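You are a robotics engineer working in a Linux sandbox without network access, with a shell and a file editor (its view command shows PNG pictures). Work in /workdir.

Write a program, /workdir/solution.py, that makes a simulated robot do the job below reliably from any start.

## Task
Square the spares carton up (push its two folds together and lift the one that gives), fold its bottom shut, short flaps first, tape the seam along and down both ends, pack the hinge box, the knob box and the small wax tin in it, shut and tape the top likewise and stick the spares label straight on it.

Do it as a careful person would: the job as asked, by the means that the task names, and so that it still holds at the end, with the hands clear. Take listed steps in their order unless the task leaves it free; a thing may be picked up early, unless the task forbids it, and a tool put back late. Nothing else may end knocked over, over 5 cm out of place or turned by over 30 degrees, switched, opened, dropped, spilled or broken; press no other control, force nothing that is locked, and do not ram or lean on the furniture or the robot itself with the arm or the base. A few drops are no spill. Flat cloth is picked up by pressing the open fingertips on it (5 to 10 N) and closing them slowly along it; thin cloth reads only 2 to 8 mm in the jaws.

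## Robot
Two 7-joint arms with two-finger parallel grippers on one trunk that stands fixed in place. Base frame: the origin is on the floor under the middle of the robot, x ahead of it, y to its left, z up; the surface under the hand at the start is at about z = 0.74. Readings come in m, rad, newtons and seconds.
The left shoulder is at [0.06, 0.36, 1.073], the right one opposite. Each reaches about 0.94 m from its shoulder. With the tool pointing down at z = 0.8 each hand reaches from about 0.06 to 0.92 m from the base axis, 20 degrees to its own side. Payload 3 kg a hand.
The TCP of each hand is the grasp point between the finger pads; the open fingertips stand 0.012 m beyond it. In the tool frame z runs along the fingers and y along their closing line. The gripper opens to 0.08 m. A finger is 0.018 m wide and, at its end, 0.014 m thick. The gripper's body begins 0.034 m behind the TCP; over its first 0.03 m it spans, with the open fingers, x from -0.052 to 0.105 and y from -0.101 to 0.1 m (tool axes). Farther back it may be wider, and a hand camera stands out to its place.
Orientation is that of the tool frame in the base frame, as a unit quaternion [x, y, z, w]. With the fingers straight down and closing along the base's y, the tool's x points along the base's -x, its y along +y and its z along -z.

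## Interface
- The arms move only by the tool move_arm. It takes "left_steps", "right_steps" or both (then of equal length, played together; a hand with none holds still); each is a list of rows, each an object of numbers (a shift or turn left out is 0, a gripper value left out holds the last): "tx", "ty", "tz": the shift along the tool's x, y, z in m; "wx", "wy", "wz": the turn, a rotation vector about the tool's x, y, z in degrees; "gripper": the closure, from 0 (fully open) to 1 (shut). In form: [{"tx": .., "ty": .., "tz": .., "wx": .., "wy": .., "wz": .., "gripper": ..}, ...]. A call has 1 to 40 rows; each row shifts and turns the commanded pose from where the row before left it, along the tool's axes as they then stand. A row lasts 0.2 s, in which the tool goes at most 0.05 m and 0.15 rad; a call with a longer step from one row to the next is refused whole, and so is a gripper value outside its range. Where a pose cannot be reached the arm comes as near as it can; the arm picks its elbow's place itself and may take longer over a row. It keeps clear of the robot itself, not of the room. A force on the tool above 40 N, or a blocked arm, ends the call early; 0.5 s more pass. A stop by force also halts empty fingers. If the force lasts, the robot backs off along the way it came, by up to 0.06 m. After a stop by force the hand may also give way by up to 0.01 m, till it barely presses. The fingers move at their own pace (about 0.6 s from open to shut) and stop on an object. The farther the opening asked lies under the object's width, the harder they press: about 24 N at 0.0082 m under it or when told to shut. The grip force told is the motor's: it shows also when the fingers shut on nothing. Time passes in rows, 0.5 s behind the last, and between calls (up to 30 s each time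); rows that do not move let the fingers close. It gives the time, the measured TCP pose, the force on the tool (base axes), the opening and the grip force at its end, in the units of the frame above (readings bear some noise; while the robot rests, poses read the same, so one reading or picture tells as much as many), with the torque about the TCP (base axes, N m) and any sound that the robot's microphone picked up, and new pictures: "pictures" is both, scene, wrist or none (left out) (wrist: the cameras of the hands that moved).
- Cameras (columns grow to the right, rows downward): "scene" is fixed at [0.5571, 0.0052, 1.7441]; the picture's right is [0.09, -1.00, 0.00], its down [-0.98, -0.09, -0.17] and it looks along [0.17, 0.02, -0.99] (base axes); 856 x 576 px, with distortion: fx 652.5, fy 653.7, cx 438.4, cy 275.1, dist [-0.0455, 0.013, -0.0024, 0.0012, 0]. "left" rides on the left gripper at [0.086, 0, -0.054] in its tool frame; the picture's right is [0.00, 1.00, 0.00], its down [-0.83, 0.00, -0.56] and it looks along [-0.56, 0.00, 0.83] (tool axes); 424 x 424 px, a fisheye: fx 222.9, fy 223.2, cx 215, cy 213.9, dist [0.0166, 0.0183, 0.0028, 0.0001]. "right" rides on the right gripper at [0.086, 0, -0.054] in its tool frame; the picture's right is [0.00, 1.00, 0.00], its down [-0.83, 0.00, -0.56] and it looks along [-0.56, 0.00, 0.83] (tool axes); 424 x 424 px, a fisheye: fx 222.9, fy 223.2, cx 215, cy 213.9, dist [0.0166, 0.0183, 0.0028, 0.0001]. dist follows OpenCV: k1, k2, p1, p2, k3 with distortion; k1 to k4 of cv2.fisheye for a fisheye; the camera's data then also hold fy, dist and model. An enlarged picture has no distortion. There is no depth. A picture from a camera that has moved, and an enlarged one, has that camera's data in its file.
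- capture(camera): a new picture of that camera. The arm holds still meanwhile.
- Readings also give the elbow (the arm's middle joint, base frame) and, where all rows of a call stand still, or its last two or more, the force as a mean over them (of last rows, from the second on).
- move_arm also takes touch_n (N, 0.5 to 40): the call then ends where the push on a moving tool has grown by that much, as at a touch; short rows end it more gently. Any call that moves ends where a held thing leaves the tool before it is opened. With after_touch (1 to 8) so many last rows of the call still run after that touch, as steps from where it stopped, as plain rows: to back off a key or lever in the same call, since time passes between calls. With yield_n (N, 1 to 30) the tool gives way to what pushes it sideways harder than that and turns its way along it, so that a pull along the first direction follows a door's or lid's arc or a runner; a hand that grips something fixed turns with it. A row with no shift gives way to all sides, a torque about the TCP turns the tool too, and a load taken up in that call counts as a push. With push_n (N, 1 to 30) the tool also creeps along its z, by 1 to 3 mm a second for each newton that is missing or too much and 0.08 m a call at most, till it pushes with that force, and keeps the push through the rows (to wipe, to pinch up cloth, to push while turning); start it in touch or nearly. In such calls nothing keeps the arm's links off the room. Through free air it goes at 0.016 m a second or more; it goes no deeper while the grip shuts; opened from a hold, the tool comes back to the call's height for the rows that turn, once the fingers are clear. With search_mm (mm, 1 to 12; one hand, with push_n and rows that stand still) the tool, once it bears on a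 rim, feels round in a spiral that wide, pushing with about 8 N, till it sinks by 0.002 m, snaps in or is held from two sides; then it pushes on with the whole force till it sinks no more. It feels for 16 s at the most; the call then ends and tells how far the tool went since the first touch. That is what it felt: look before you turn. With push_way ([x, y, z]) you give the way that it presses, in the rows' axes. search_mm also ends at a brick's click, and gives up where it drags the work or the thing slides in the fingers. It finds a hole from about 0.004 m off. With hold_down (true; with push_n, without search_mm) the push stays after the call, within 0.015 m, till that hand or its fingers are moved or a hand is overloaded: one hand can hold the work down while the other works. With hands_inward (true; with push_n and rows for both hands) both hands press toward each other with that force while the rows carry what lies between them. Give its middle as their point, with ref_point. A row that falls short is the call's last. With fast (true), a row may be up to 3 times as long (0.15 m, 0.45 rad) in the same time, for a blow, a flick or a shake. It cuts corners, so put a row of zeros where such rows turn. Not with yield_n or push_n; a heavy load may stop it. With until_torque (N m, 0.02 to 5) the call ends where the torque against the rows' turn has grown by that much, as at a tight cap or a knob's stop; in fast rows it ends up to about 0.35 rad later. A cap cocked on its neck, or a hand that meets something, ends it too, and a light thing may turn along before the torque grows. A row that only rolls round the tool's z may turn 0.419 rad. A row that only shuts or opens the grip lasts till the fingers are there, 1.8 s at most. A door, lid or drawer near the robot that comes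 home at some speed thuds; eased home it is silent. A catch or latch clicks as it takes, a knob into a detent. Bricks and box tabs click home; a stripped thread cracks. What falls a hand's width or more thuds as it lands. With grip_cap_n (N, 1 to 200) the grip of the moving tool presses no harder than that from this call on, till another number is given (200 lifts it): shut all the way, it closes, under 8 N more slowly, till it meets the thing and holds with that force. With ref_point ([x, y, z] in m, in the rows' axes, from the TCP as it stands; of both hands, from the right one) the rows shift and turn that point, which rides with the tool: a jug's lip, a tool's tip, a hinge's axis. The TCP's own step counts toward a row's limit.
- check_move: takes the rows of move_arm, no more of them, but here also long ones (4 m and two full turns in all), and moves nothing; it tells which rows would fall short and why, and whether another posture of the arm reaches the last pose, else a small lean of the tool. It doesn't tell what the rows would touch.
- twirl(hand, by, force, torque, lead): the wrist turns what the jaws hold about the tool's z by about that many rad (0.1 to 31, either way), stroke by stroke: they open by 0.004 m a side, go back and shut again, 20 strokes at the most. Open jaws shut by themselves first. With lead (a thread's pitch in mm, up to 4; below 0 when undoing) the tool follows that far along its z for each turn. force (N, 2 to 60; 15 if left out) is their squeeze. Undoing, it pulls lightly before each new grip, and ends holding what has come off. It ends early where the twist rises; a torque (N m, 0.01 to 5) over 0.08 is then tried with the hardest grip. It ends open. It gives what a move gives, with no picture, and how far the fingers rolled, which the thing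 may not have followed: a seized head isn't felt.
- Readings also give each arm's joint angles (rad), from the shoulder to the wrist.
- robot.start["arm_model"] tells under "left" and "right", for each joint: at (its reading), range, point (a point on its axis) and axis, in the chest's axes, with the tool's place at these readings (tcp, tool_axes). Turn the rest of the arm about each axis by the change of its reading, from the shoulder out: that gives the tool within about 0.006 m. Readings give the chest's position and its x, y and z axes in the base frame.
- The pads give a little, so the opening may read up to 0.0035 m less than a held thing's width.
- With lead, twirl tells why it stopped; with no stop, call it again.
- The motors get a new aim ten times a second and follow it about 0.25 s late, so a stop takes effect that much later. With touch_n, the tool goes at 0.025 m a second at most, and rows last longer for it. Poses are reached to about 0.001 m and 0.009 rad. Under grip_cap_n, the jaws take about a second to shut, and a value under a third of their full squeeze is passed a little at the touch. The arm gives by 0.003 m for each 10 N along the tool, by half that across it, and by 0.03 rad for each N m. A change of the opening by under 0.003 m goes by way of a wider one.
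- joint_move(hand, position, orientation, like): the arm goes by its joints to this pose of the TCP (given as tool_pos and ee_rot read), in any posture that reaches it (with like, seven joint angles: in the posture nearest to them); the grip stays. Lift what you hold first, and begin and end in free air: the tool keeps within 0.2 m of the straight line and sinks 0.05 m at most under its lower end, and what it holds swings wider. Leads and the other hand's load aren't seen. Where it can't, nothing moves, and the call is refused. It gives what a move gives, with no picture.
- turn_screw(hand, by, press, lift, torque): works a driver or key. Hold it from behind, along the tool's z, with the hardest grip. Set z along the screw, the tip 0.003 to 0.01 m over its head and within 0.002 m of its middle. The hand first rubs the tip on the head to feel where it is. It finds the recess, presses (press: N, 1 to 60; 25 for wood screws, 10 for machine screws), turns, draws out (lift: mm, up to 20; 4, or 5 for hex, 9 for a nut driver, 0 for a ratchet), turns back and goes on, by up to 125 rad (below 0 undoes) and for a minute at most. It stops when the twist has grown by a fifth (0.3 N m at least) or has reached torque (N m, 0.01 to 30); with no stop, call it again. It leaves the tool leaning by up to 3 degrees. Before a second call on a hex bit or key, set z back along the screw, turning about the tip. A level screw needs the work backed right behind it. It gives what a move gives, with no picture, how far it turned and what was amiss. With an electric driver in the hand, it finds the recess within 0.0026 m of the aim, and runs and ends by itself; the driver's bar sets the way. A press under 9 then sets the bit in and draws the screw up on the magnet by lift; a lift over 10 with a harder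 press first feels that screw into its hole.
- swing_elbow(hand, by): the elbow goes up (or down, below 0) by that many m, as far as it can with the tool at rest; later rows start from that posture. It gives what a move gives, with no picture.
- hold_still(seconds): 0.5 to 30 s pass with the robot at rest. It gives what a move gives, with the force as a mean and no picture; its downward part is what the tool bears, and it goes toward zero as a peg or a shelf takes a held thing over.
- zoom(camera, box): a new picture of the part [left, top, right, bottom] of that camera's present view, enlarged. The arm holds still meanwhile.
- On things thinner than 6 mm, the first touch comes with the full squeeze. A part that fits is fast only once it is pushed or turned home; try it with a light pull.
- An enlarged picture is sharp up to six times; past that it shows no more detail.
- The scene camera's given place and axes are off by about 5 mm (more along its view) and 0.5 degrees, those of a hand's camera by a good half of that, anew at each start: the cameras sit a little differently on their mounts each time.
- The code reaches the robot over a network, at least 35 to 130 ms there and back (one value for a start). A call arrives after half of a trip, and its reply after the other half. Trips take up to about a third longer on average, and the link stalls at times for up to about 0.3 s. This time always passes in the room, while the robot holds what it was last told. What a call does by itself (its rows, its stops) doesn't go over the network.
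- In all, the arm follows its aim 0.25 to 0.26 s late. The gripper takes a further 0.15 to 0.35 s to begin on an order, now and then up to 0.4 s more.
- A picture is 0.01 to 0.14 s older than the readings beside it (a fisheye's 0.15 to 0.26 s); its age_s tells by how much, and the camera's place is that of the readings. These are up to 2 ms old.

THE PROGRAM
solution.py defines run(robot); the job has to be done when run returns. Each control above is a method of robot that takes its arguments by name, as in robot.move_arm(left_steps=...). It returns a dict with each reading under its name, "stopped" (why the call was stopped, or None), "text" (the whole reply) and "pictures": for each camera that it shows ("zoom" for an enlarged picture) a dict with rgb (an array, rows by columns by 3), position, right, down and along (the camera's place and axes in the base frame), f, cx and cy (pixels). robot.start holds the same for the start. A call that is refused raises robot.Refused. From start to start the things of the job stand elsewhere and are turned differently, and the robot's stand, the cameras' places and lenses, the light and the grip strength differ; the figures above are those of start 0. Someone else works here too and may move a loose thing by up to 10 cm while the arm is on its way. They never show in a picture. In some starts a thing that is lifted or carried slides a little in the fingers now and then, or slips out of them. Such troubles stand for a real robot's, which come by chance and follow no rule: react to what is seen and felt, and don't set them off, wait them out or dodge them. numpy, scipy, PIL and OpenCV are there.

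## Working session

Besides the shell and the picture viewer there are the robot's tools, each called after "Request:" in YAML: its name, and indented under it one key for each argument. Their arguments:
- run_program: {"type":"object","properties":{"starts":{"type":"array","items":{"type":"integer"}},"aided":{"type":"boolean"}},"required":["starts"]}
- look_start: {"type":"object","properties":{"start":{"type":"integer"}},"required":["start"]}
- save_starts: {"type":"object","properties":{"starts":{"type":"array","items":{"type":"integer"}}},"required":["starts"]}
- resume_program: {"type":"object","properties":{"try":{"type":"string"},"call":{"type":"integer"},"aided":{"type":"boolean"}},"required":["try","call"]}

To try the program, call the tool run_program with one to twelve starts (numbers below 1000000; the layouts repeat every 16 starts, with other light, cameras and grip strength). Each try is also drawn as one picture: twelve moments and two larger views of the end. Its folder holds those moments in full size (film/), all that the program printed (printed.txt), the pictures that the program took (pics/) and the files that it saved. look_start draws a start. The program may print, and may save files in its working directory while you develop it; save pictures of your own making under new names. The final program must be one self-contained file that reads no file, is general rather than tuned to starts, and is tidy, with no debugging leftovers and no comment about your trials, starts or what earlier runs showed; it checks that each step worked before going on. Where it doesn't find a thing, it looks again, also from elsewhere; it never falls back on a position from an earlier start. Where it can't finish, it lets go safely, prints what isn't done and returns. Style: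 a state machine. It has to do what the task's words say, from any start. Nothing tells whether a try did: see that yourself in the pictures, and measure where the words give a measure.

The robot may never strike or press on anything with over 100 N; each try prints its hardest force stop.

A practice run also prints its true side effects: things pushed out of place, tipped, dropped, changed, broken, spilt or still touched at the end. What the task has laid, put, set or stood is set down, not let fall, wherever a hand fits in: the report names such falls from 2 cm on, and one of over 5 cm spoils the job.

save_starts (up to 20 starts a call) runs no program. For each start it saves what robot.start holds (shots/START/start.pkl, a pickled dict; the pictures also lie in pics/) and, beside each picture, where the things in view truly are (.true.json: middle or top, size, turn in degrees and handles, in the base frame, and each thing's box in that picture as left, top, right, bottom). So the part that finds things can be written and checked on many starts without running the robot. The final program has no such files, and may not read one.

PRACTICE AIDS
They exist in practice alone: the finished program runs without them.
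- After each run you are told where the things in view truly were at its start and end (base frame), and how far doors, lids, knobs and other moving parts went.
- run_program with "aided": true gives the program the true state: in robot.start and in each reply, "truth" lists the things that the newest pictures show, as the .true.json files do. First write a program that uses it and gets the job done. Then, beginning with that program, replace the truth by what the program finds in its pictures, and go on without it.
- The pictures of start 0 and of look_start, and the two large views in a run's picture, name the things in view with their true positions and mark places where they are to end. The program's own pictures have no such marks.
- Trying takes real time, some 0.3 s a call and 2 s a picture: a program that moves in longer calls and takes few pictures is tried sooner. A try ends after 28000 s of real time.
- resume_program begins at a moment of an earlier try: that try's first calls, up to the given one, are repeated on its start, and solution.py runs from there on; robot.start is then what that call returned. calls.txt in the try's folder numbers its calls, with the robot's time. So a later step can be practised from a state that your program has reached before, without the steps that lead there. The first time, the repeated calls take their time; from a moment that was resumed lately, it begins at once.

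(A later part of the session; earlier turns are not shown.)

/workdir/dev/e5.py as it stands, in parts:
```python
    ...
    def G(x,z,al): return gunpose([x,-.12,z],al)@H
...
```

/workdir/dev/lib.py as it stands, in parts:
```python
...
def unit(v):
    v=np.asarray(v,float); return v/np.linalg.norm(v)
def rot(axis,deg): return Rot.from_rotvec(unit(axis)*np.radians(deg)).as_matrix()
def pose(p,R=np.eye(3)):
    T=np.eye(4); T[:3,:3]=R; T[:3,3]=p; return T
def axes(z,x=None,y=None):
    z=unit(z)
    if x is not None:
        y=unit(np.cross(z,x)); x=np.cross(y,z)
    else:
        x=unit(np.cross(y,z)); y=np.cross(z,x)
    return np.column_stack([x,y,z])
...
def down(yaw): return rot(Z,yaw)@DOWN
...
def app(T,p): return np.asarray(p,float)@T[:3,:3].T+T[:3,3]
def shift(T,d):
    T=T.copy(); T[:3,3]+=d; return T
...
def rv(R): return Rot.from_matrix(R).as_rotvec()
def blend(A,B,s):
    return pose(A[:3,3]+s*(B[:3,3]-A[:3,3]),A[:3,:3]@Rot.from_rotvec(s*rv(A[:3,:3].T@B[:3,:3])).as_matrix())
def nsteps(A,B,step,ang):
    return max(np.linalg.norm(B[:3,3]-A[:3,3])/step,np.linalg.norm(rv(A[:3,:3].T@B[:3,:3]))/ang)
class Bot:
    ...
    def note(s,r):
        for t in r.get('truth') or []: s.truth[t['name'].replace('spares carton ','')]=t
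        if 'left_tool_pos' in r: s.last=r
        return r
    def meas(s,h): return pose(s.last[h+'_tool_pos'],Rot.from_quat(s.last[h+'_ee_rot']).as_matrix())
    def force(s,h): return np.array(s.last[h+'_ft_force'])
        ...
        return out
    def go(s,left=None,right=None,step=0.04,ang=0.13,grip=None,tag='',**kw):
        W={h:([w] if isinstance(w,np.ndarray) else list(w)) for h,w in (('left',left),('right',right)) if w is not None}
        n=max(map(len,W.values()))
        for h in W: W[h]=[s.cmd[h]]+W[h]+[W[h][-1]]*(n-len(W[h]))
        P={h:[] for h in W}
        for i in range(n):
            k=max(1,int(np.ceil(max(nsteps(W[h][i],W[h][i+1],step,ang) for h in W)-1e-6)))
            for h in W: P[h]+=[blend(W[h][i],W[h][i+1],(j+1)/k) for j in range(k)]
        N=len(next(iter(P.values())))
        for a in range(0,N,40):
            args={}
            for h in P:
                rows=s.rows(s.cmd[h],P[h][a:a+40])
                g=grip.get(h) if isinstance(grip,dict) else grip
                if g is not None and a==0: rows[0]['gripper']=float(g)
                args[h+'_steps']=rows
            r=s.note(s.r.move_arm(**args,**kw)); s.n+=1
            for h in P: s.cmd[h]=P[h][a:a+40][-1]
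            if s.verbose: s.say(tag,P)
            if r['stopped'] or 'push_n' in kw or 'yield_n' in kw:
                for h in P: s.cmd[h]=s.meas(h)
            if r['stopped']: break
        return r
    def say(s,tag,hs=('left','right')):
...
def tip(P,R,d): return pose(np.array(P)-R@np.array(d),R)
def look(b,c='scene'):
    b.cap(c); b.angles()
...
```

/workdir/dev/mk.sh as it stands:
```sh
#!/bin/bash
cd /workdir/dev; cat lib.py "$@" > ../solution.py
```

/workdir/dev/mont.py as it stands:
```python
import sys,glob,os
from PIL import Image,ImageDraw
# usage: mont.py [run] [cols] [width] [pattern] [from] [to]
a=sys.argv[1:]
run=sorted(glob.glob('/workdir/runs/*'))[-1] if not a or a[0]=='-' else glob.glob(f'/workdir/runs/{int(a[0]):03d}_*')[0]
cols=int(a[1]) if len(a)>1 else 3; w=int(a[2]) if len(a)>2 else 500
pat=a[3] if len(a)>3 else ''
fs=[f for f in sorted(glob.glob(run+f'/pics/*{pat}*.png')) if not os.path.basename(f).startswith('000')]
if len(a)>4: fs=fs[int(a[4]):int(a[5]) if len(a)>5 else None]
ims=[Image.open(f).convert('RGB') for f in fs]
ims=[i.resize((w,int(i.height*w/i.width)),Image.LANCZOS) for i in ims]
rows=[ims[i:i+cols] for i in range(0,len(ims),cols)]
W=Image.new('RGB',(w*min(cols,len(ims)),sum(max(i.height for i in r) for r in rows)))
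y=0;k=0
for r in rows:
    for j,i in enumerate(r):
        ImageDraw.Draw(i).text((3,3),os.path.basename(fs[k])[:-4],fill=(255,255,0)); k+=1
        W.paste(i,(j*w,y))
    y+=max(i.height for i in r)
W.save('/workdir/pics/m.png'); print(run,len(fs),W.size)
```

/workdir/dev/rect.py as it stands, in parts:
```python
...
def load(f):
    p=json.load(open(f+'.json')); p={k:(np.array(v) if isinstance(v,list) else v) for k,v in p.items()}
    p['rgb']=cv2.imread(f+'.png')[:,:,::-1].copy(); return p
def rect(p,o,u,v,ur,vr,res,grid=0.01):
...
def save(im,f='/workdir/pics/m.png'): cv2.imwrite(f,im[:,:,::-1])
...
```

```bash
cd /workdir; python3 dev/mont.py - 4 424 zoom;  head -c 1000 $(ls -d runs/* | tail -1)/printed.txt
```

```text
/workdir/runs/009_start3 4 (1696, 424)
[21] l:[0.782 0.089 0.913] e[ 1. 1. -1.] 0.2d F[-0.1 -0.9 -0.1] w80.0
AL 90
[25] touch r:[ 0.773 -0.119 0.942] e[-0. 1. 10.] 0.5d F[ 0.3 0.1 -3.8] w21.9 STOP row 4 (right hand): the force on the tool changed by as much as
z 0.7583750824983501
[27] r:[ 0.774 -0.121 0.942] e[ 1. -1. 6.] 0.5d F[ 1.4 -1.1 10.4] w21.9
[29] still r:[ 0.774 -0.121 0.942] e[ 1. -1. 6.] 0.5d F[ 1.1 -0.6 9.5] w21.9
[31] drag r:[ 0.723 -0.121 0.942] e[-0. -1. 6.] 0.6d F[ 0.3 -0.1 9.7] w21.9
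[33] up r:[ 0.713 -0.121 0.966] e[-0. -1. -1.] 0.3d F[ 0.3 -0.3 -3.4] w21.9
AL 120
[38] touch r:[ 0.851 -0.121 0.922] e[-6. -1. 30.] 0.5d F[-0.3 0.4 -3.6] w21.9
z 0.75
[40] r:[ 0.851 -0.121 0.919] e[-6. -1. 32.] 0.7d F[-0.1 0.1 -3.6] w21.9
[42] still r:[ 0.851 -0.12 0.918] e[-6. -0. 32.] 0.6d F[-0.7 0.1 -3.9] w21.9
[44] drag r:[ 0.804 -0.121 0.916] e[-3. -1. 30.] 0.7d F[ 0.1 -0.1 -3.6] w21.9
[47] up r:[ 0.792 -0.121 0.956] e[-5. -1. 29.] 0.7d F[ 0.7 0.3 -4.2] w21.9
AL 20
[53] touch r:[ 0.58 -0.121 0.874] e[-5. -1. 27.] 0.4d F[
```

View /workdir/pics/m.png

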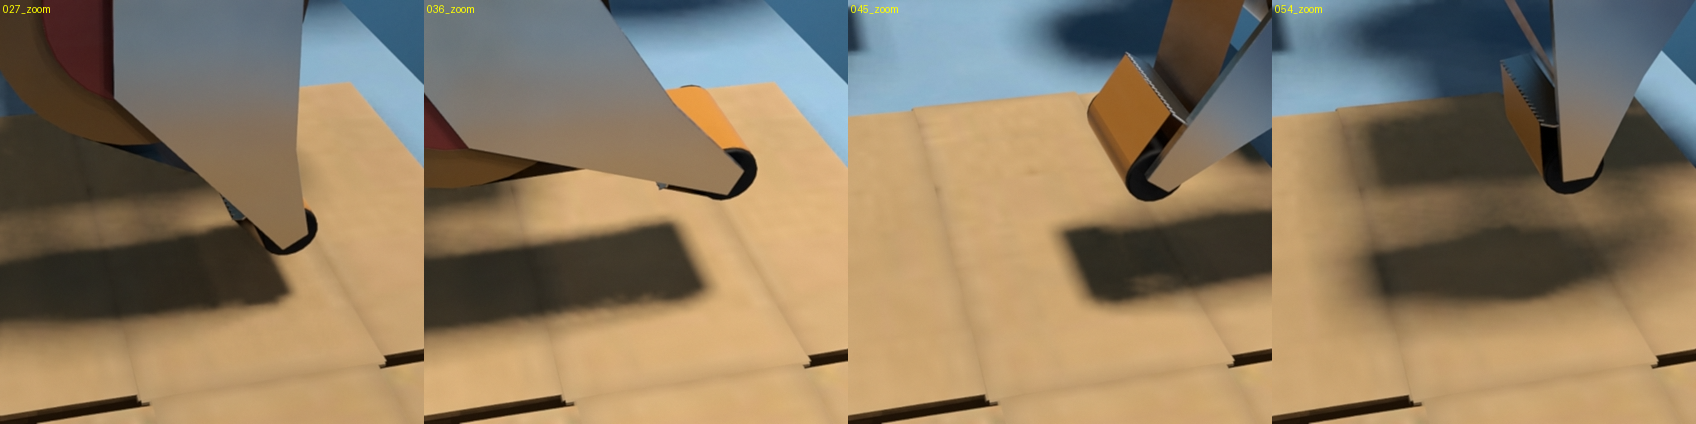

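```bash
cd /workdir/dev
python3 - <<'E'
from rect import *
ims=[]
for s in (0,2,7,10,14,15):
    p=load(f'/workdir/shots/{s}/pics/000_scene')
    ims.append(rect(p,[0,0,.74],-Y,X,(-.9,.9),(.4,1.3),.0025,grid=.1))
save(np.vstack([np.hstack(ims[i:i+2]) for i in (0,2,4)]))
E
```

```text
(no output)
```

View /workdir/pics/m.png

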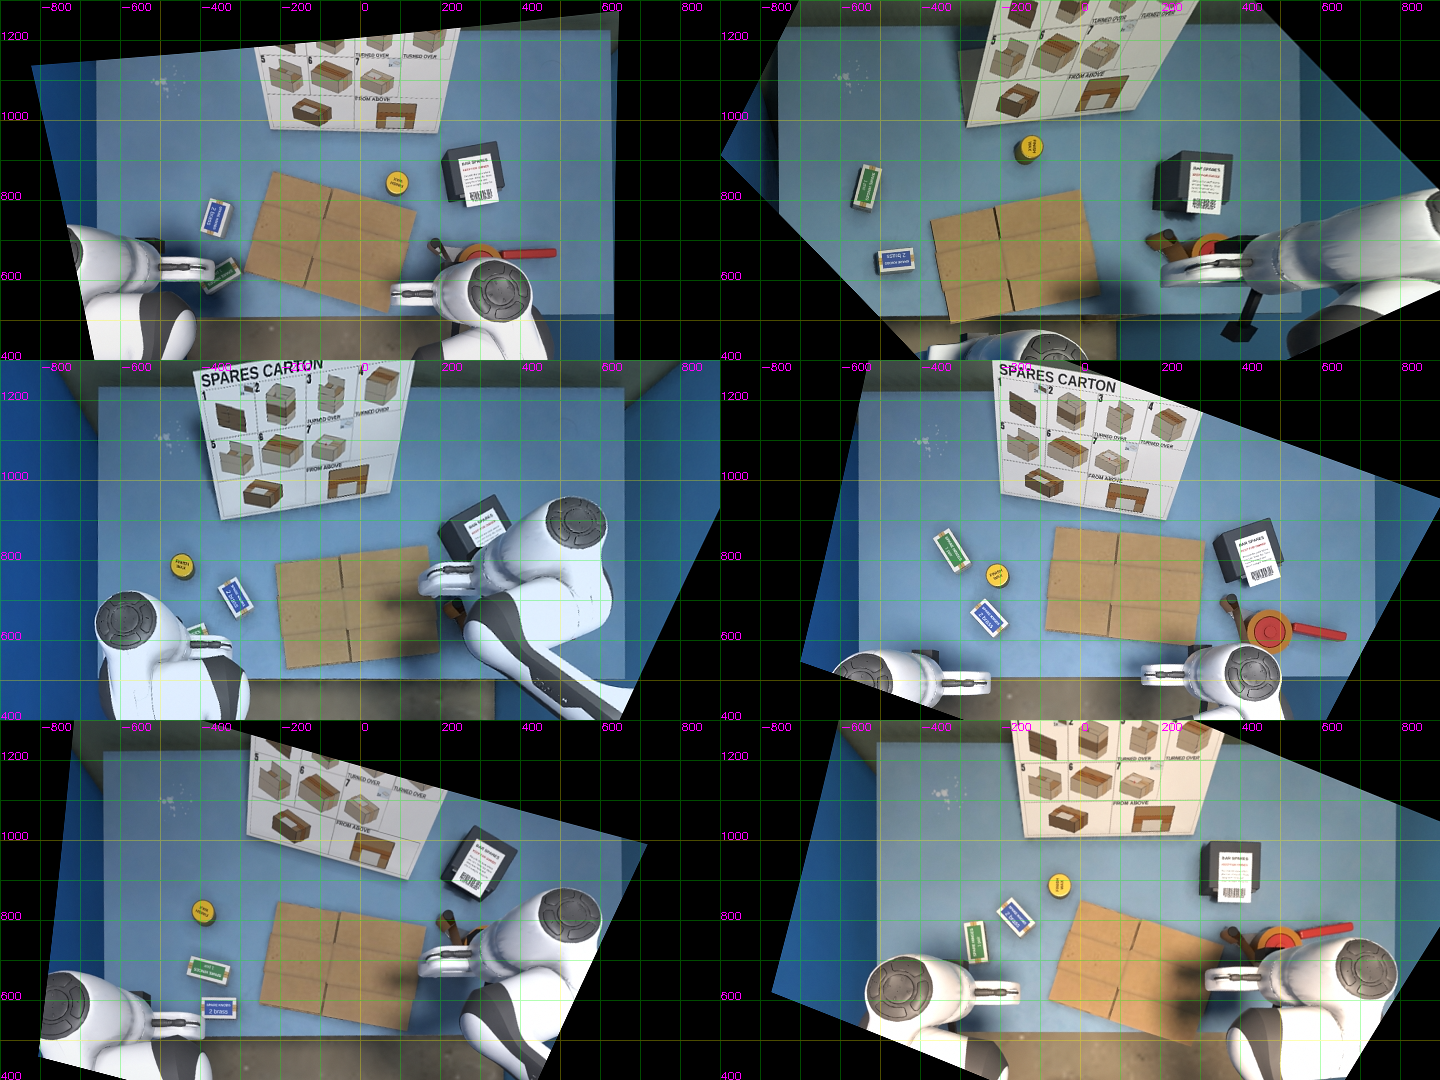

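```bash
cd /workdir/dev
python3 - <<'E'
s=open('lib.py').read()
a=s.index("        P={h:[] for h in W}"); b=s.index("        N=len(next")
s=s[:a]+'''        ks=np.r_[0,np.cumsum([max(1e-6,max(nsteps(W[h][i],W[h][i+1],step,ang) for h in W)) for i in range(n)])]
        tot=ks[-1]
        if ease and tot>.3:
            k=int(np.ceil(max(tot-1.3,0))); w=np.array([.6]+[1.]*k+[.5,.2]); ts=np.cumsum(w)/w.sum()*tot
        else:
            k=max(1,int(np.ceil(tot-1e-4))); ts=np.arange(1,k+1)/k*tot
        P={h:[] for h in W}
        for t in ts:
            i=min(max(np.searchsorted(ks,t-1e-9)-1,0),n-1)
            for h in W: P[h].append(blend(W[h][i],W[h][i+1],min(1,(t-ks[i])/(ks[i+1]-ks[i]))))
'''+s[b:]
s=s.replace("grip=None,tag='',**kw):\n        W=","grip=None,tag='',ease=True,**kw):\n        W=")
s=s.replace("""            if s.verbose: s.say(tag,P)
""","""            bad=[h for h in P if np.linalg.norm(s.meas(h)[:3,3]-s.cmd[h][:3,3])>.006+.0008*np.linalg.norm(s.force(h)) or np.linalg.norm(rv(s.meas(h)[:3,:3].T@s.cmd[h][:3,:3]))>.07]
            if s.verbose or bad or r['stopped']: s.say(tag,P)
            for h in bad: print('  RESYNC',h,np.round(r[h+'_joint angles'],2)); s.cmd[h]=s.meas(h)
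""")
open('lib.py','w').write(s)
E
cat > st1.py <<'E'
XC=.665; Y0=-.01; TZ=.74
def drag(b,c,yaw):
    F=pose(c,rot(Z,yaw)); G=pose([XC,Y0+.11,c[2]])
    L=pose([0,.12,.012],down(-90)); R=pose([0,-.11,.012],down(90))
    up=[0,0,.03]
    b.go(left=shift(F@L,up),right=shift(F@R,up),grip=.3)
    b.go(left=shift(F@L,[0,0,-.005]),right=shift(F@R,[0,0,-.003]),step=.008,tag='press')
    b.go(left=shift(G@L,[0,0,-.005]),right=shift(G@R,[0,0,-.003]),step=.012,tag='drag')
    b.go(left=shift(G@L,up),right=shift(G@R,up),step=.02)
def square(b):
    A=np.array([XC,Y0+.30,TZ]); C=np.array([XC,Y0-.08,TZ]); B=np.array([XC,Y0+.08,TZ+.0035])
    RL=rot(X,-5)@down(90); RR=rot(X,24)@down(90)
    def L(P): return tip(P,RL,[.009,0,.012])
    def R(P): return tip(P,RR,[-.009,0,.012])
    b.go(left=L(A+[0,.01,.035]),right=R(C+[0,-.01,.035]),grip=.5)
    b.go(left=L(A+[0,.01,.003]),right=R(C+[0,-.01,.0095]),step=.008,tag='down')
    b.go(left=L(A+[0,-.012,.003]),right=R(C+[0,.012,.0095]),step=.004,tag='squeeze')
    def arc(th,p,dz=0):
        t=np.radians(th); P=B+.22*np.array([0,np.cos(t),np.sin(t)]); return L(P+p*unit(C-P)+[0,0,-dz])
    b.go(left=[arc(5,.012),arc(8,.012)],right=R(C+[0,.012,.0095]),step=.004,tag='pop'); look(b)
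    b.go(left=[arc(t,.006) for t in (12,16,20,25,30,35,40,45)],right=[R(C+[0,.003,.009])],step=.012,tag='45'); look(b)
    b.go(left=[arc(t,.006,.001) for t in (50,55,60,65,70,74)],right=[R(C+[0,.0,.009])],step=.012,tag='74'); look(b)
    b.go(left=arc(75,.004,.003),right=R(C+[0,-.08,.04]),step=.02,tag='off'); 
    b.go(left=[arc(t,.003,.002) for t in (80,85,90)],step=.012,tag='90'); look(b)
    b.go(left=[arc(t,.002,.001) for t in (95,100,105,110,115)],step=.012,tag='115'); look(b)
    b.go(left=[arc(t,.0,.0) for t in (110,105,100,95)]+[arc(90,-.002),arc(85,-.005),arc(82,-.03)],step=.012,tag='back'); look(b)
E
cat > e6.py <<'E'
def run(robot):
    b=Bot(robot)
    drag(b,[.7,.02,.7525],0); look(b); print(b.truth['back wall']['centre'],b.truth['inside'])
    square(b); print(b.truth['inside'])
E
./mk.sh st1.py e6.py
```

```text
(no output)
```

Request:
run_program:
  starts: [12]
  aided: true

```text
start 12: the program ran to its end; ended at 38 s after 21 calls; force stops 0; side effects: sp gun is still touched; picture: runs/010_start12/film.png
truly, at the start (base frame, m): hinge box middle [0.693, 0.389, 0.755], turned 103.0 degrees; spares carton inside top [0.655, 0.1, 0.823], turned -90.0 degrees; knob box middle [0.89, 0.248, 0.758], turned -3.0 degrees; small wax tin middle [0.846, 0.375, 0.757], turned -157.0 degrees; spares label middle [0.815, -0.3, 0.815], turned -90.0 degrees; red tape gun middle [0.635, -0.366, 0.769], turned 82.0 degrees; spares carton back bottom flap middle [0.609, -0.06, 0.751], turned to 0.0 degrees (shut 90.0, open 0.0); spares carton back wall middle [0.7, -0.06, 0.751], turned to 178.0 degrees (shut 90.0, open 0.0); label feeder middle [0.841, -0.3, 0.777], turned -90.0 degrees; spares carton back top flap middle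 [0.791, -0.06, 0.751], turned to 0.0 degrees (shut 90.0, open 0.0); spares carton left bottom flap middle [0.613, 0.13, 0.748], turned to 0.0 degrees (shut 90.0, open 0.0); spares carton front bottom flap middle [0.609, 0.1, 0.742], turned to 0.0 degrees (shut 90.0, open 0.0); spares carton left wall middle [0.7, 0.13, 0.748], turned to 2.0 degrees (shut 90.0, open 0.0)
truly, at the end (base frame, m): hinge box middle [0.693, 0.389, 0.755], turned 103.0 degrees; spares carton inside top [0.624, 0.105, 0.823], turned -90.0 degrees; knob box middle [0.89, 0.248, 0.758], turned -3.0 degrees; small wax tin middle [0.846, 0.375, 0.757], turned -157.0 degrees; spares label middle [0.815, -0.3, 0.815], turned -90.0 degrees; spares carton right wall middle [0.668, -0.085, 0.756], turned to 10.5 degrees (shut 90.0, open 0.0); spares carton back wall middle [0.668, -0.053, 0.775], turned to 169.5 degrees (shut 90.0, open 0.0); spares carton right bottom flap middle [0.58, -0.084, 0.756], turned to 0.1 degrees (shut 90.0, open 0.0); spares carton right top flap middle [0.755, -0.085, 0.757], turned to 0.2 degrees (shut 90.0, open 0.0); spares carton back bottom flap middle [0.577, -0.053, 0.775], turned to -0.0 degrees (shut 90.0, open 0.0); spares carton back top flap middle [0.759, -0.053, 0.775], turned to -0.0 degrees (shut 90.0, open 0.0); red tape gun middle [0.635, -0.385, 0.769], turned 70.0 degrees; label feeder middle [0.841, -0.3, 0.777], turned -90.0 degrees; spares carton left wall middle [0.669, 0.136, 0.76], turned to 10.5 degrees (shut 90.0, open 0.0); spares carton left bottom flap middle [0.581, 0.136, 0.76], turned to 0.0 degrees (shut 90.0, open 0.0); spares carton left top flap middle [0.756, 0.136, 0.76], turned to 0.1 degrees (shut 90.0, open 0.0)
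truly, parts that move: spares carton back bottom flap turns from 90 (shut) to 0 (open) degrees: 0 at the start, 0 to 0 on the way, -0 at the end; spares carton back wall turns from 90 (shut) to 0 (open) degrees: 178 at the start, 103.7 to 178 on the way, 169.5 at the end; spares carton back top flap turns from 90 (shut) to 0 (open) degrees: 0 at the start, 0 to 0 on the way, -0 at the end; spares carton left bottom flap turns from 90 (shut) to 0 (open) degrees: 0 at the start, 0 to 0 on the way, 0 at the end; spares carton front bottom flap turns from 90 (shut) to 0 (open) degrees: 0 at the start, 0 to 0.1 on the way, 0.1 at the end; spares carton left wall turns from 90 (shut) to 0 (open) degrees: 2 at the start, 2 to 76.3 on the way, 10.5 at the end; spares carton left top flap turns from 90 (shut) to 0 (open) degrees: 0 at the start, 0 to 0.1 on the way, 0.1 at the end; spares carton front top flap turns from 90 (shut) to 0 (open) degrees: 0 at the start, 0 to 0 on the way, 0 at the end
[3] l:[0.7 0.141 0.794] e[-0. 1. -0.] 0.2d F[ 0.5 -0.8 0.2] w55.9 r:[ 0.7 -0.09 0.794] e[-0. 0. -0.] 0.2d F[ 0.3 -0.1 1. ] w56.1
[5] press l:[0.699 0.139 0.762] e[-1. -1. 3.] 0.2d F[-2.8 1.1 5. ] w55.9 r:[ 0.701 -0.091 0.765] e[ 1. -1. 4.] 0.2d F[-3. -1.9 7.3] w56.1
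[8] drag l:[0.666 0.219 0.762] e[ 1. -1. 3.] 0.4d F[ 0. -2.5 4.9] w56.5 r:[ 0.666 -0.011 0.765] e[ 0. -1. 4.] 0.2d F[-0.2 -2.7 5.7] w55.8
[9] l:[0.665 0.22 0.794] e[-0. 0. -1.] 0.2d F[-0.3 0.1 -0.6] w56.3 r:[ 0.665 -0.01 0.794] e[-0. -0. -0.] 0.1d F[-0.7 -0.5 -0.4] w56.0
    bbf=0 btf=0 bw=178 fbf=0 ftf=0 lbf=0 ltf=0 lw=2
[0.666, 0.019, 0.751] {'name': 'spares carton inside', 'top': [0.623, 0.179, 0.823], 'size': [0.208, 0.148], 'yaw': -91.0}
[15] l:[0.664 0.311 0.786] e[-1. 1. 0.] 0.2d F[0.3 0.3 0.3] w40.0 r:[ 0.664 -0.114 0.783] e[-1. -0. 1.] 0.1d F[ 1.3 -0.3 0.5] w39.7
[17] down l:[0.665 0.31 0.754] e[-0. -0. -0.] 0.2d F[ 0.4 -0.1 -0.8] w40.0 r:[ 0.665 -0.113 0.757] e[-0. 0. 0.] 0.3d F[-0.3 0.2 -0.8] w39.7
[19] squeeze l:[0.666 0.3 0.754] e[ 1. 12. 0.] 0.9d F[ 0.8 20.5 -0.2] w40.4 r:[ 0.668 -0.102 0.758] e[ 3. -11. 1.] 0.8d F[ -0.3 -19.6 0.4] w39.7
[22] pop l:[0.666 0.298 0.784] e[ 1. 12. 0.] 1.1d F[-0.8 21.9 1.5] w40.0 r:[ 0.668 -0.102 0.757] e[ 3. -11. 0.] 0.9d F[ -0.4 -21.3 -1. ] w39.7
    bbf=0 btf=0 bw=170 fbf=0 ftf=0 lbf=0 ltf=0 lw=10
[25] 45 l:[0.666 0.234 0.911] e[1. 4. 3.] 0.5d F[-2. 9.2 6.1] w40.1 r:[ 0.666 -0.105 0.756] e[ 0. -5. -0.] 0.6d F[ -0.4 -10.3 -0.5] w39.7
    bbf=0 btf=0 bw=133 fbf=0 ftf=0 lbf=0 ltf=0 lw=47
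[28] 74 l:[0.665 0.138 0.966] e[0. 2. 5.] 0.3d F[-1. 4.3 9.4] w40.1 r:[ 0.665 -0.107 0.756] e[ 0. -4. -1.] 0.4d F[-0.1 -7.2 -0.7] w39.7
    bbf=0 btf=0 bw=104 fbf=0 ftf=0 lbf=0 ltf=0 lw=76 rbf=0 rtf=0
[30] off l:[0.665 0.135 0.961] e[ 0. 1. -0.] 0.3d F[-0.1 0.1 1.2] w39.8 r:[ 0.665 -0.183 0.787] e[-0. 1. 0.] 0.3d F[ 0. -0.6 -0.2] w39.7
[32] 90 l:[0.664 0.079 0.97 ] e[-1. 1. -0.] 0.3d F[ 0.1 -0.1 0.2] w39.8
    bbf=-0 btf=-0 bw=170 fbf=0 ftf=0 lbf=0 ltf=0 lw=10 rbf=0 rtf=0
[34] 115 l:[ 0.664 -0.013 0.951] e[-1. 0. -0.] 0.3d F[-0.1 0.4 -0.2] w39.8
    bbf=-0 btf=-0 bw=170 fbf=0 ftf=0 lbf=0 ltf=0 lw=10 rbf=0 rtf=0
[38] back l:[0.664 0.13 0.995] e[-1. -0. -0.] 0.1d F[ 0.2 -0.4 -0.5] w39.8
    bbf=-0 btf=-0 bw=170 fbf=0 ftf=0 lbf=0 ltf=0 lw=10 rbf=0 rtf=0
{'name': 'spares carton inside', 'top': [0.624, 0.105, 0.823], 'size': [0.208, 0.148], 'yaw': -90.0}
```

```bash
cd /workdir; python3 dev/mont.py - 4 400 scene;  head -c 1300 $(ls -d runs/* | tail -1)/printed.txt
```

```text
/workdir/runs/010_start12 7 (1600, 538)
[3] l:[0.7 0.141 0.794] e[-0. 1. -0.] 0.2d F[ 0.5 -0.8 0.2] w55.9 r:[ 0.7 -0.09 0.794] e[-0. 0. -0.] 0.2d F[ 0.3 -0.1 1. ] w56.1
[5] press l:[0.699 0.139 0.762] e[-1. -1. 3.] 0.2d F[-2.8 1.1 5. ] w55.9 r:[ 0.701 -0.091 0.765] e[ 1. -1. 4.] 0.2d F[-3. -1.9 7.3] w56.1
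[8] drag l:[0.666 0.219 0.762] e[ 1. -1. 3.] 0.4d F[ 0. -2.5 4.9] w56.5 r:[ 0.666 -0.011 0.765] e[ 0. -1. 4.] 0.2d F[-0.2 -2.7 5.7] w55.8
[9] l:[0.665 0.22 0.794] e[-0. 0. -1.] 0.2d F[-0.3 0.1 -0.6] w56.3 r:[ 0.665 -0.01 0.794] e[-0. -0. -0.] 0.1d F[-0.7 -0.5 -0.4] w56.0
    bbf=0 btf=0 bw=178 fbf=0 ftf=0 lbf=0 ltf=0 lw=2
[0.666, 0.019, 0.751] {'name': 'spares carton inside', 'top': [0.623, 0.179, 0.823], 'size': [0.208, 0.148], 'yaw': -91.0}
[15] l:[0.664 0.311 0.786] e[-1. 1. 0.] 0.2d F[0.3 0.3 0.3] w40.0 r:[ 0.664 -0.114 0.783] e[-1. -0. 1.] 0.1d F[ 1.3 -0.3 0.5] w39.7
[17] down l:[0.665 0.31 0.754] e[-0. -0. -0.] 0.2d F[ 0.4 -0.1 -0.8] w40.0 r:[ 0.665 -0.113 0.757] e[-0. 0. 0.] 0.3d F[-0.3 0.2 -0.8] w39.7
[19] squeeze l:[0.666 0.3 0.754] e[ 1. 12. 0.] 0.9d F[ 0.8 20.5 -0.2] w40.4 r:[ 0.668 -0.102 0.758] e[ 3. -11. 1.] 0.8d F[ -0.3 -19.6 0.4] w39.7
[22] pop l:[0.666 0.298 0.784] e[ 1. 12. 0.] 1.1d F[-0.8 21.9 1.5] w40.0 r:[ 0.668 -0.102 0.757] e[ 3. -11. 0.] 0.9d F[ -0.4 -21.3 -1. ] w39.7
    bbf=0 btf=0 bw=170 fbf
```

View /workdir/pics/m.png

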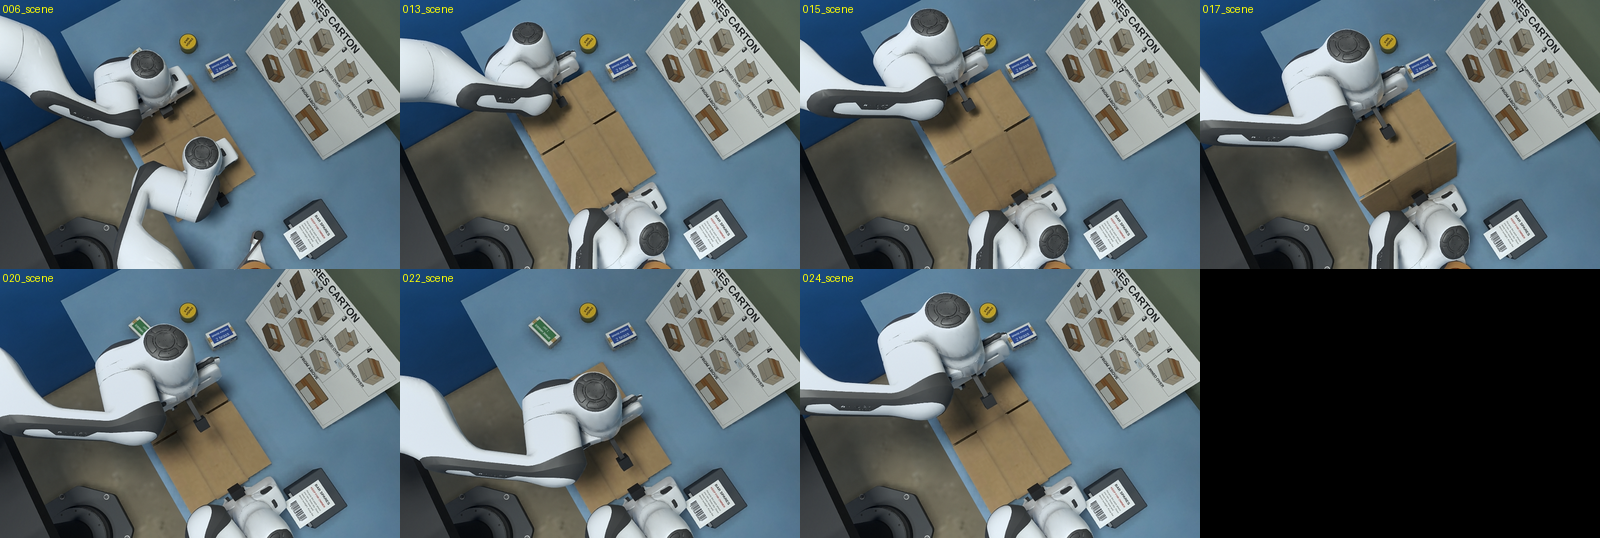

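```bash
cd /workdir/dev; sed -n 8,11p ../runs/010_start12/calls.txt; cat > e7.py <<'E'
def run(robot):
    b=Bot(robot)
    A=np.array([XC,Y0+.30,TZ]); C=np.array([XC,Y0-.08,TZ]); B=np.array([XC,Y0+.08,TZ+.0035])
    def L(P,t=5): return tip(P,rot(X,-t)@down(90),[.009,0,.012])
    def R(P,t=24): return tip(P,rot(X,t)@down(90),[-.009,0,.012])
    t=np.radians(8); P=B+.22*np.array([0,np.cos(t),np.sin(t)])
    b.cmd=dict(left=L(P+.012*unit(C-P)),right=R(C+[0,.012,.0095]))
    def st(th,p):
        d=np.sqrt(.22**2+.16**2+2*.22*.16*np.cos(np.radians(th))); h=.22*.16*np.sin(np.radians(th))/d
        z=TZ+.02+h; tl=np.interp(th,[10,50],[5,45]); tr=np.interp(th,[10,50],[24,45])
        return L([XC,Y0+.11+d/2-p,z],tl),R([XC,Y0+.11-d/2+p,z],tr)
    def seq(ths,p,pic=True):
        W=[st(t,p) for t in ths]; b.verbose=False
        b.go(left=[w[0] for w in W],right=[w[1] for w in W],step=.012)
        r=b.note(robot.hold_still(seconds=1.5)); fl,fr=b.force('left'),b.force('right')
        d=app(b.meas('left'),[.009,0,.012])-app(b.meas('right'),[-.009,0,.012]); d=np.linalg.norm(d)
        th=np.degrees(np.arccos((d*d-.22**2-.16**2)/(2*.22*.16))); h=.22*.16*np.sin(np.radians(th))/d
        print(f'th {th:.1f} Fl {fl} Fr {fr} M {h*(fl[1]-fr[1])/2:.3f}')
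        if pic: look(b)
    seq([12,15,20],.008)
    seq([25,30,35,40],.004,False); seq([45,50,55,60],.003)
    for t in (75,90,105,120): seq([t-10,t-5,t],.002,t==120)
    for t in (112,104,96,88,80,70,60): seq([t],.001,t in(96,80,60))
E
./mk.sh st1.py e7.py
```

```text
8 19.0 s move_arm
9 21.6 s move_arm
10 21.6 s capture
11 25.0 s move_arm
```

Request:
resume_program:
  try: "010_start12"
  call: 10
  aided: true

```text
start 12: the program ran to its end; ended at 70 s after 34 calls; force stops 0; side effects: none; picture: runs/011_start12/film.png
truly, at the start (base frame, m): hinge box middle [0.693, 0.389, 0.755], turned 103.0 degrees; spares carton inside top [0.655, 0.1, 0.823], turned -90.0 degrees; knob box middle [0.89, 0.248, 0.758], turned -3.0 degrees; small wax tin middle [0.846, 0.375, 0.757], turned -157.0 degrees; spares label middle [0.815, -0.3, 0.815], turned -90.0 degrees; red tape gun middle [0.635, -0.366, 0.769], turned 82.0 degrees; spares carton back bottom flap middle [0.609, -0.06, 0.751], turned to 0.0 degrees (shut 90.0, open 0.0); spares carton back wall middle [0.7, -0.06, 0.751], turned to 178.0 degrees (shut 90.0, open 0.0); label feeder middle [0.841, -0.3, 0.777], turned -90.0 degrees; spares carton back top flap middle [0.791, -0.06, 0.751], turned to 0.0 degrees (shut 90.0, open 0.0); spares carton left bottom flap middle [0.613, 0.13, 0.748], turned to 0.0 degrees (shut 90.0, open 0.0); spares carton front bottom flap middle [0.609, 0.1, 0.742], turned to 0.0 degrees (shut 90.0, open 0.0); spares carton left wall middle [0.7, 0.13, 0.748], turned to 2.0 degrees (shut 90.0, open 0.0)
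truly, at the end (base frame, m): spares carton middle [0.666, 0.129, 0.833], turned -89.0 degrees; hinge box middle [0.693, 0.389, 0.755], turned 103.0 degrees; spares carton inside top [0.623, 0.062, 0.879], turned -89.0 degrees; knob box middle [0.89, 0.248, 0.758], turned -3.0 degrees; small wax tin middle [0.846, 0.375, 0.757], turned -157.0 degrees; spares label middle [0.815, -0.3, 0.815], turned -90.0 degrees; spares carton back wall middle [0.668, -0.034, 0.835], turned to 125.0 degrees (shut 90.0, open 0.0); spares carton back bottom flap middle [0.577, -0.035, 0.835], turned to 0.0 degrees (shut 90.0, open 0.0); spares carton back top flap middle [0.76, -0.033, 0.835], turned to 0.0 degrees (shut 90.0, open 0.0); spares carton right wall middle [0.668, -0.015, 0.742], turned to 55.0 degrees (shut 90.0, open 0.0); spares carton right bottom flap middle [0.581, -0.016, 0.742], turned to 0.0 degrees (shut 90.0, open 0.0); spares carton right top flap middle [0.756, -0.014, 0.742], turned to 0.0 degrees (shut 90.0, open 0.0); spares carton front top flap middle [0.758, 0.13, 0.833], turned to 0.1 degrees (shut 90.0, open 0.0); spares carton front bottom flap middle [0.575, 0.128, 0.833], turned to 0.1 degrees (shut 90.0, open 0.0); spares carton left wall middle [0.667, 0.111, 0.926], turned to 55.0 degrees (shut 90.0, open 0.0); spares carton left top flap middle [0.754, 0.112, 0.926], turned to 0.0 degrees (shut 90.0, open 0.0)
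truly, parts that move: spares carton back bottom flap turns from 90 (shut) to 0 (open) degrees: 0 at the start, 0 to 0 on the way, 0 at the end; spares carton back wall turns from 90 (shut) to 0 (open) degrees: 178 at the start, 58 to 178 on the way, 125 at the end; spares carton back top flap turns from 90 (shut) to 0 (open) degrees: 0 at the start, 0 to 0 on the way, 0 at the end; spares carton left bottom flap turns from 90 (shut) to 0 (open) degrees: 0 at the start, 0 to 0 on the way, 0 at the end; spares carton front bottom flap turns from 90 (shut) to 0 (open) degrees: 0 at the start, 0 to 0.1 on the way, 0.1 at the end; spares carton left wall turns from 90 (shut) to 0 (open) degrees: 2 at the start, 2 to 122 on the way, 55 at the end; spares carton left top flap turns from 90 (shut) to 0 (open) degrees: 0 at the start, 0 to 0 on the way, 0 at the end; spares carton front top flap turns from 90 (shut) to 0 (open) degrees: 0 at the start, 0 to 0.1 on the way, 0.1 at the end
th 31.9 Fl [-0.5  6.5 -0.5] Fr [ 0.4 -7.1 -0.4] M 0.346
    bbf=0 btf=0 bw=149 fbf=0 ftf=0 lbf=0 ltf=0 lw=31 rtf=-0
th 45.4 Fl [-0.5  3.2  0. ] Fr [-0.3 -2.4  0.4] M 0.200
th 63.0 Fl [-0.4  2.4 -0.1] Fr [-0.2 -2.7  0.1] M 0.246
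    bbf=0 btf=0 bw=117 fbf=0 ftf=0 lbf=0 ltf=0 lw=63 rbf=0 rtf=-0 rw=63
th 76.3 Fl [-0.9  1.2 -0.2] Fr [-0.3 -1.2 -0.7] M 0.136
th 91.3 Fl [-1.8  1.6 -1. ] Fr [ 0.4 -2.1 -1. ] M 0.242
th 106.3 Fl [ 0.1 -0.1 -0.4] Fr [ 0.3 -1.2 -0.4] M 0.080
th 121.2 Fl [-0.2  1.3 -0.9] Fr [ 0.1 -1.8 -0.7] M 0.241
    bbf=0 btf=0 bw=58 fbf=0 ftf=0 lbf=0 ltf=0 lw=122 rbf=0 rtf=-0 rw=122
th 112.8 Fl [ 0.   2.4 -1.3] Fr [ 0.1 -1.2 -0.8] M 0.270
th 104.8 Fl [ 0.1  0.9 -0.4] Fr [ 0.5 -0.5 -0.4] M 0.101
th 96.6 Fl [-0.4 -0.2  0. ] Fr [ 0.5  0.  -0.2] M -0.014
    bbf=0 btf=0 bw=125 fbf=0 ftf=0 lbf=0 ltf=0 lw=55 rbf=0 rtf=0 rw=55
th 88.9 Fl [ 0.1  0.2 -0.1] Fr [-0.6 -1.1  0. ] M 0.083
th 81.1 Fl [-0.3 -0.2 -0.8] Fr [-0.3 -0.1  0.4] M -0.006
    bbf=0 btf=0 bw=125 fbf=0 ftf=0 lbf=0 ltf=0 lw=55 rbf=0 rtf=0 rw=55
th 71.5 Fl [ 0.9  1.  -0.5] Fr [-0.3 -0.3 -0.4] M 0.070
th 62.3 Fl [ 0.4  0.6 -0.7] Fr [-1.   0.9  0.8] M -0.014
    bbf=0 btf=0 bw=125 fbf=0 ftf=0 lbf=0 ltf=0 lw=55 rbf=0 rtf=0 rw=55
```

```bash
cd /workdir; python3 dev/mont.py - 4 400 scene
```

```text
/workdir/runs/011_start12 7 (1600, 538)
```

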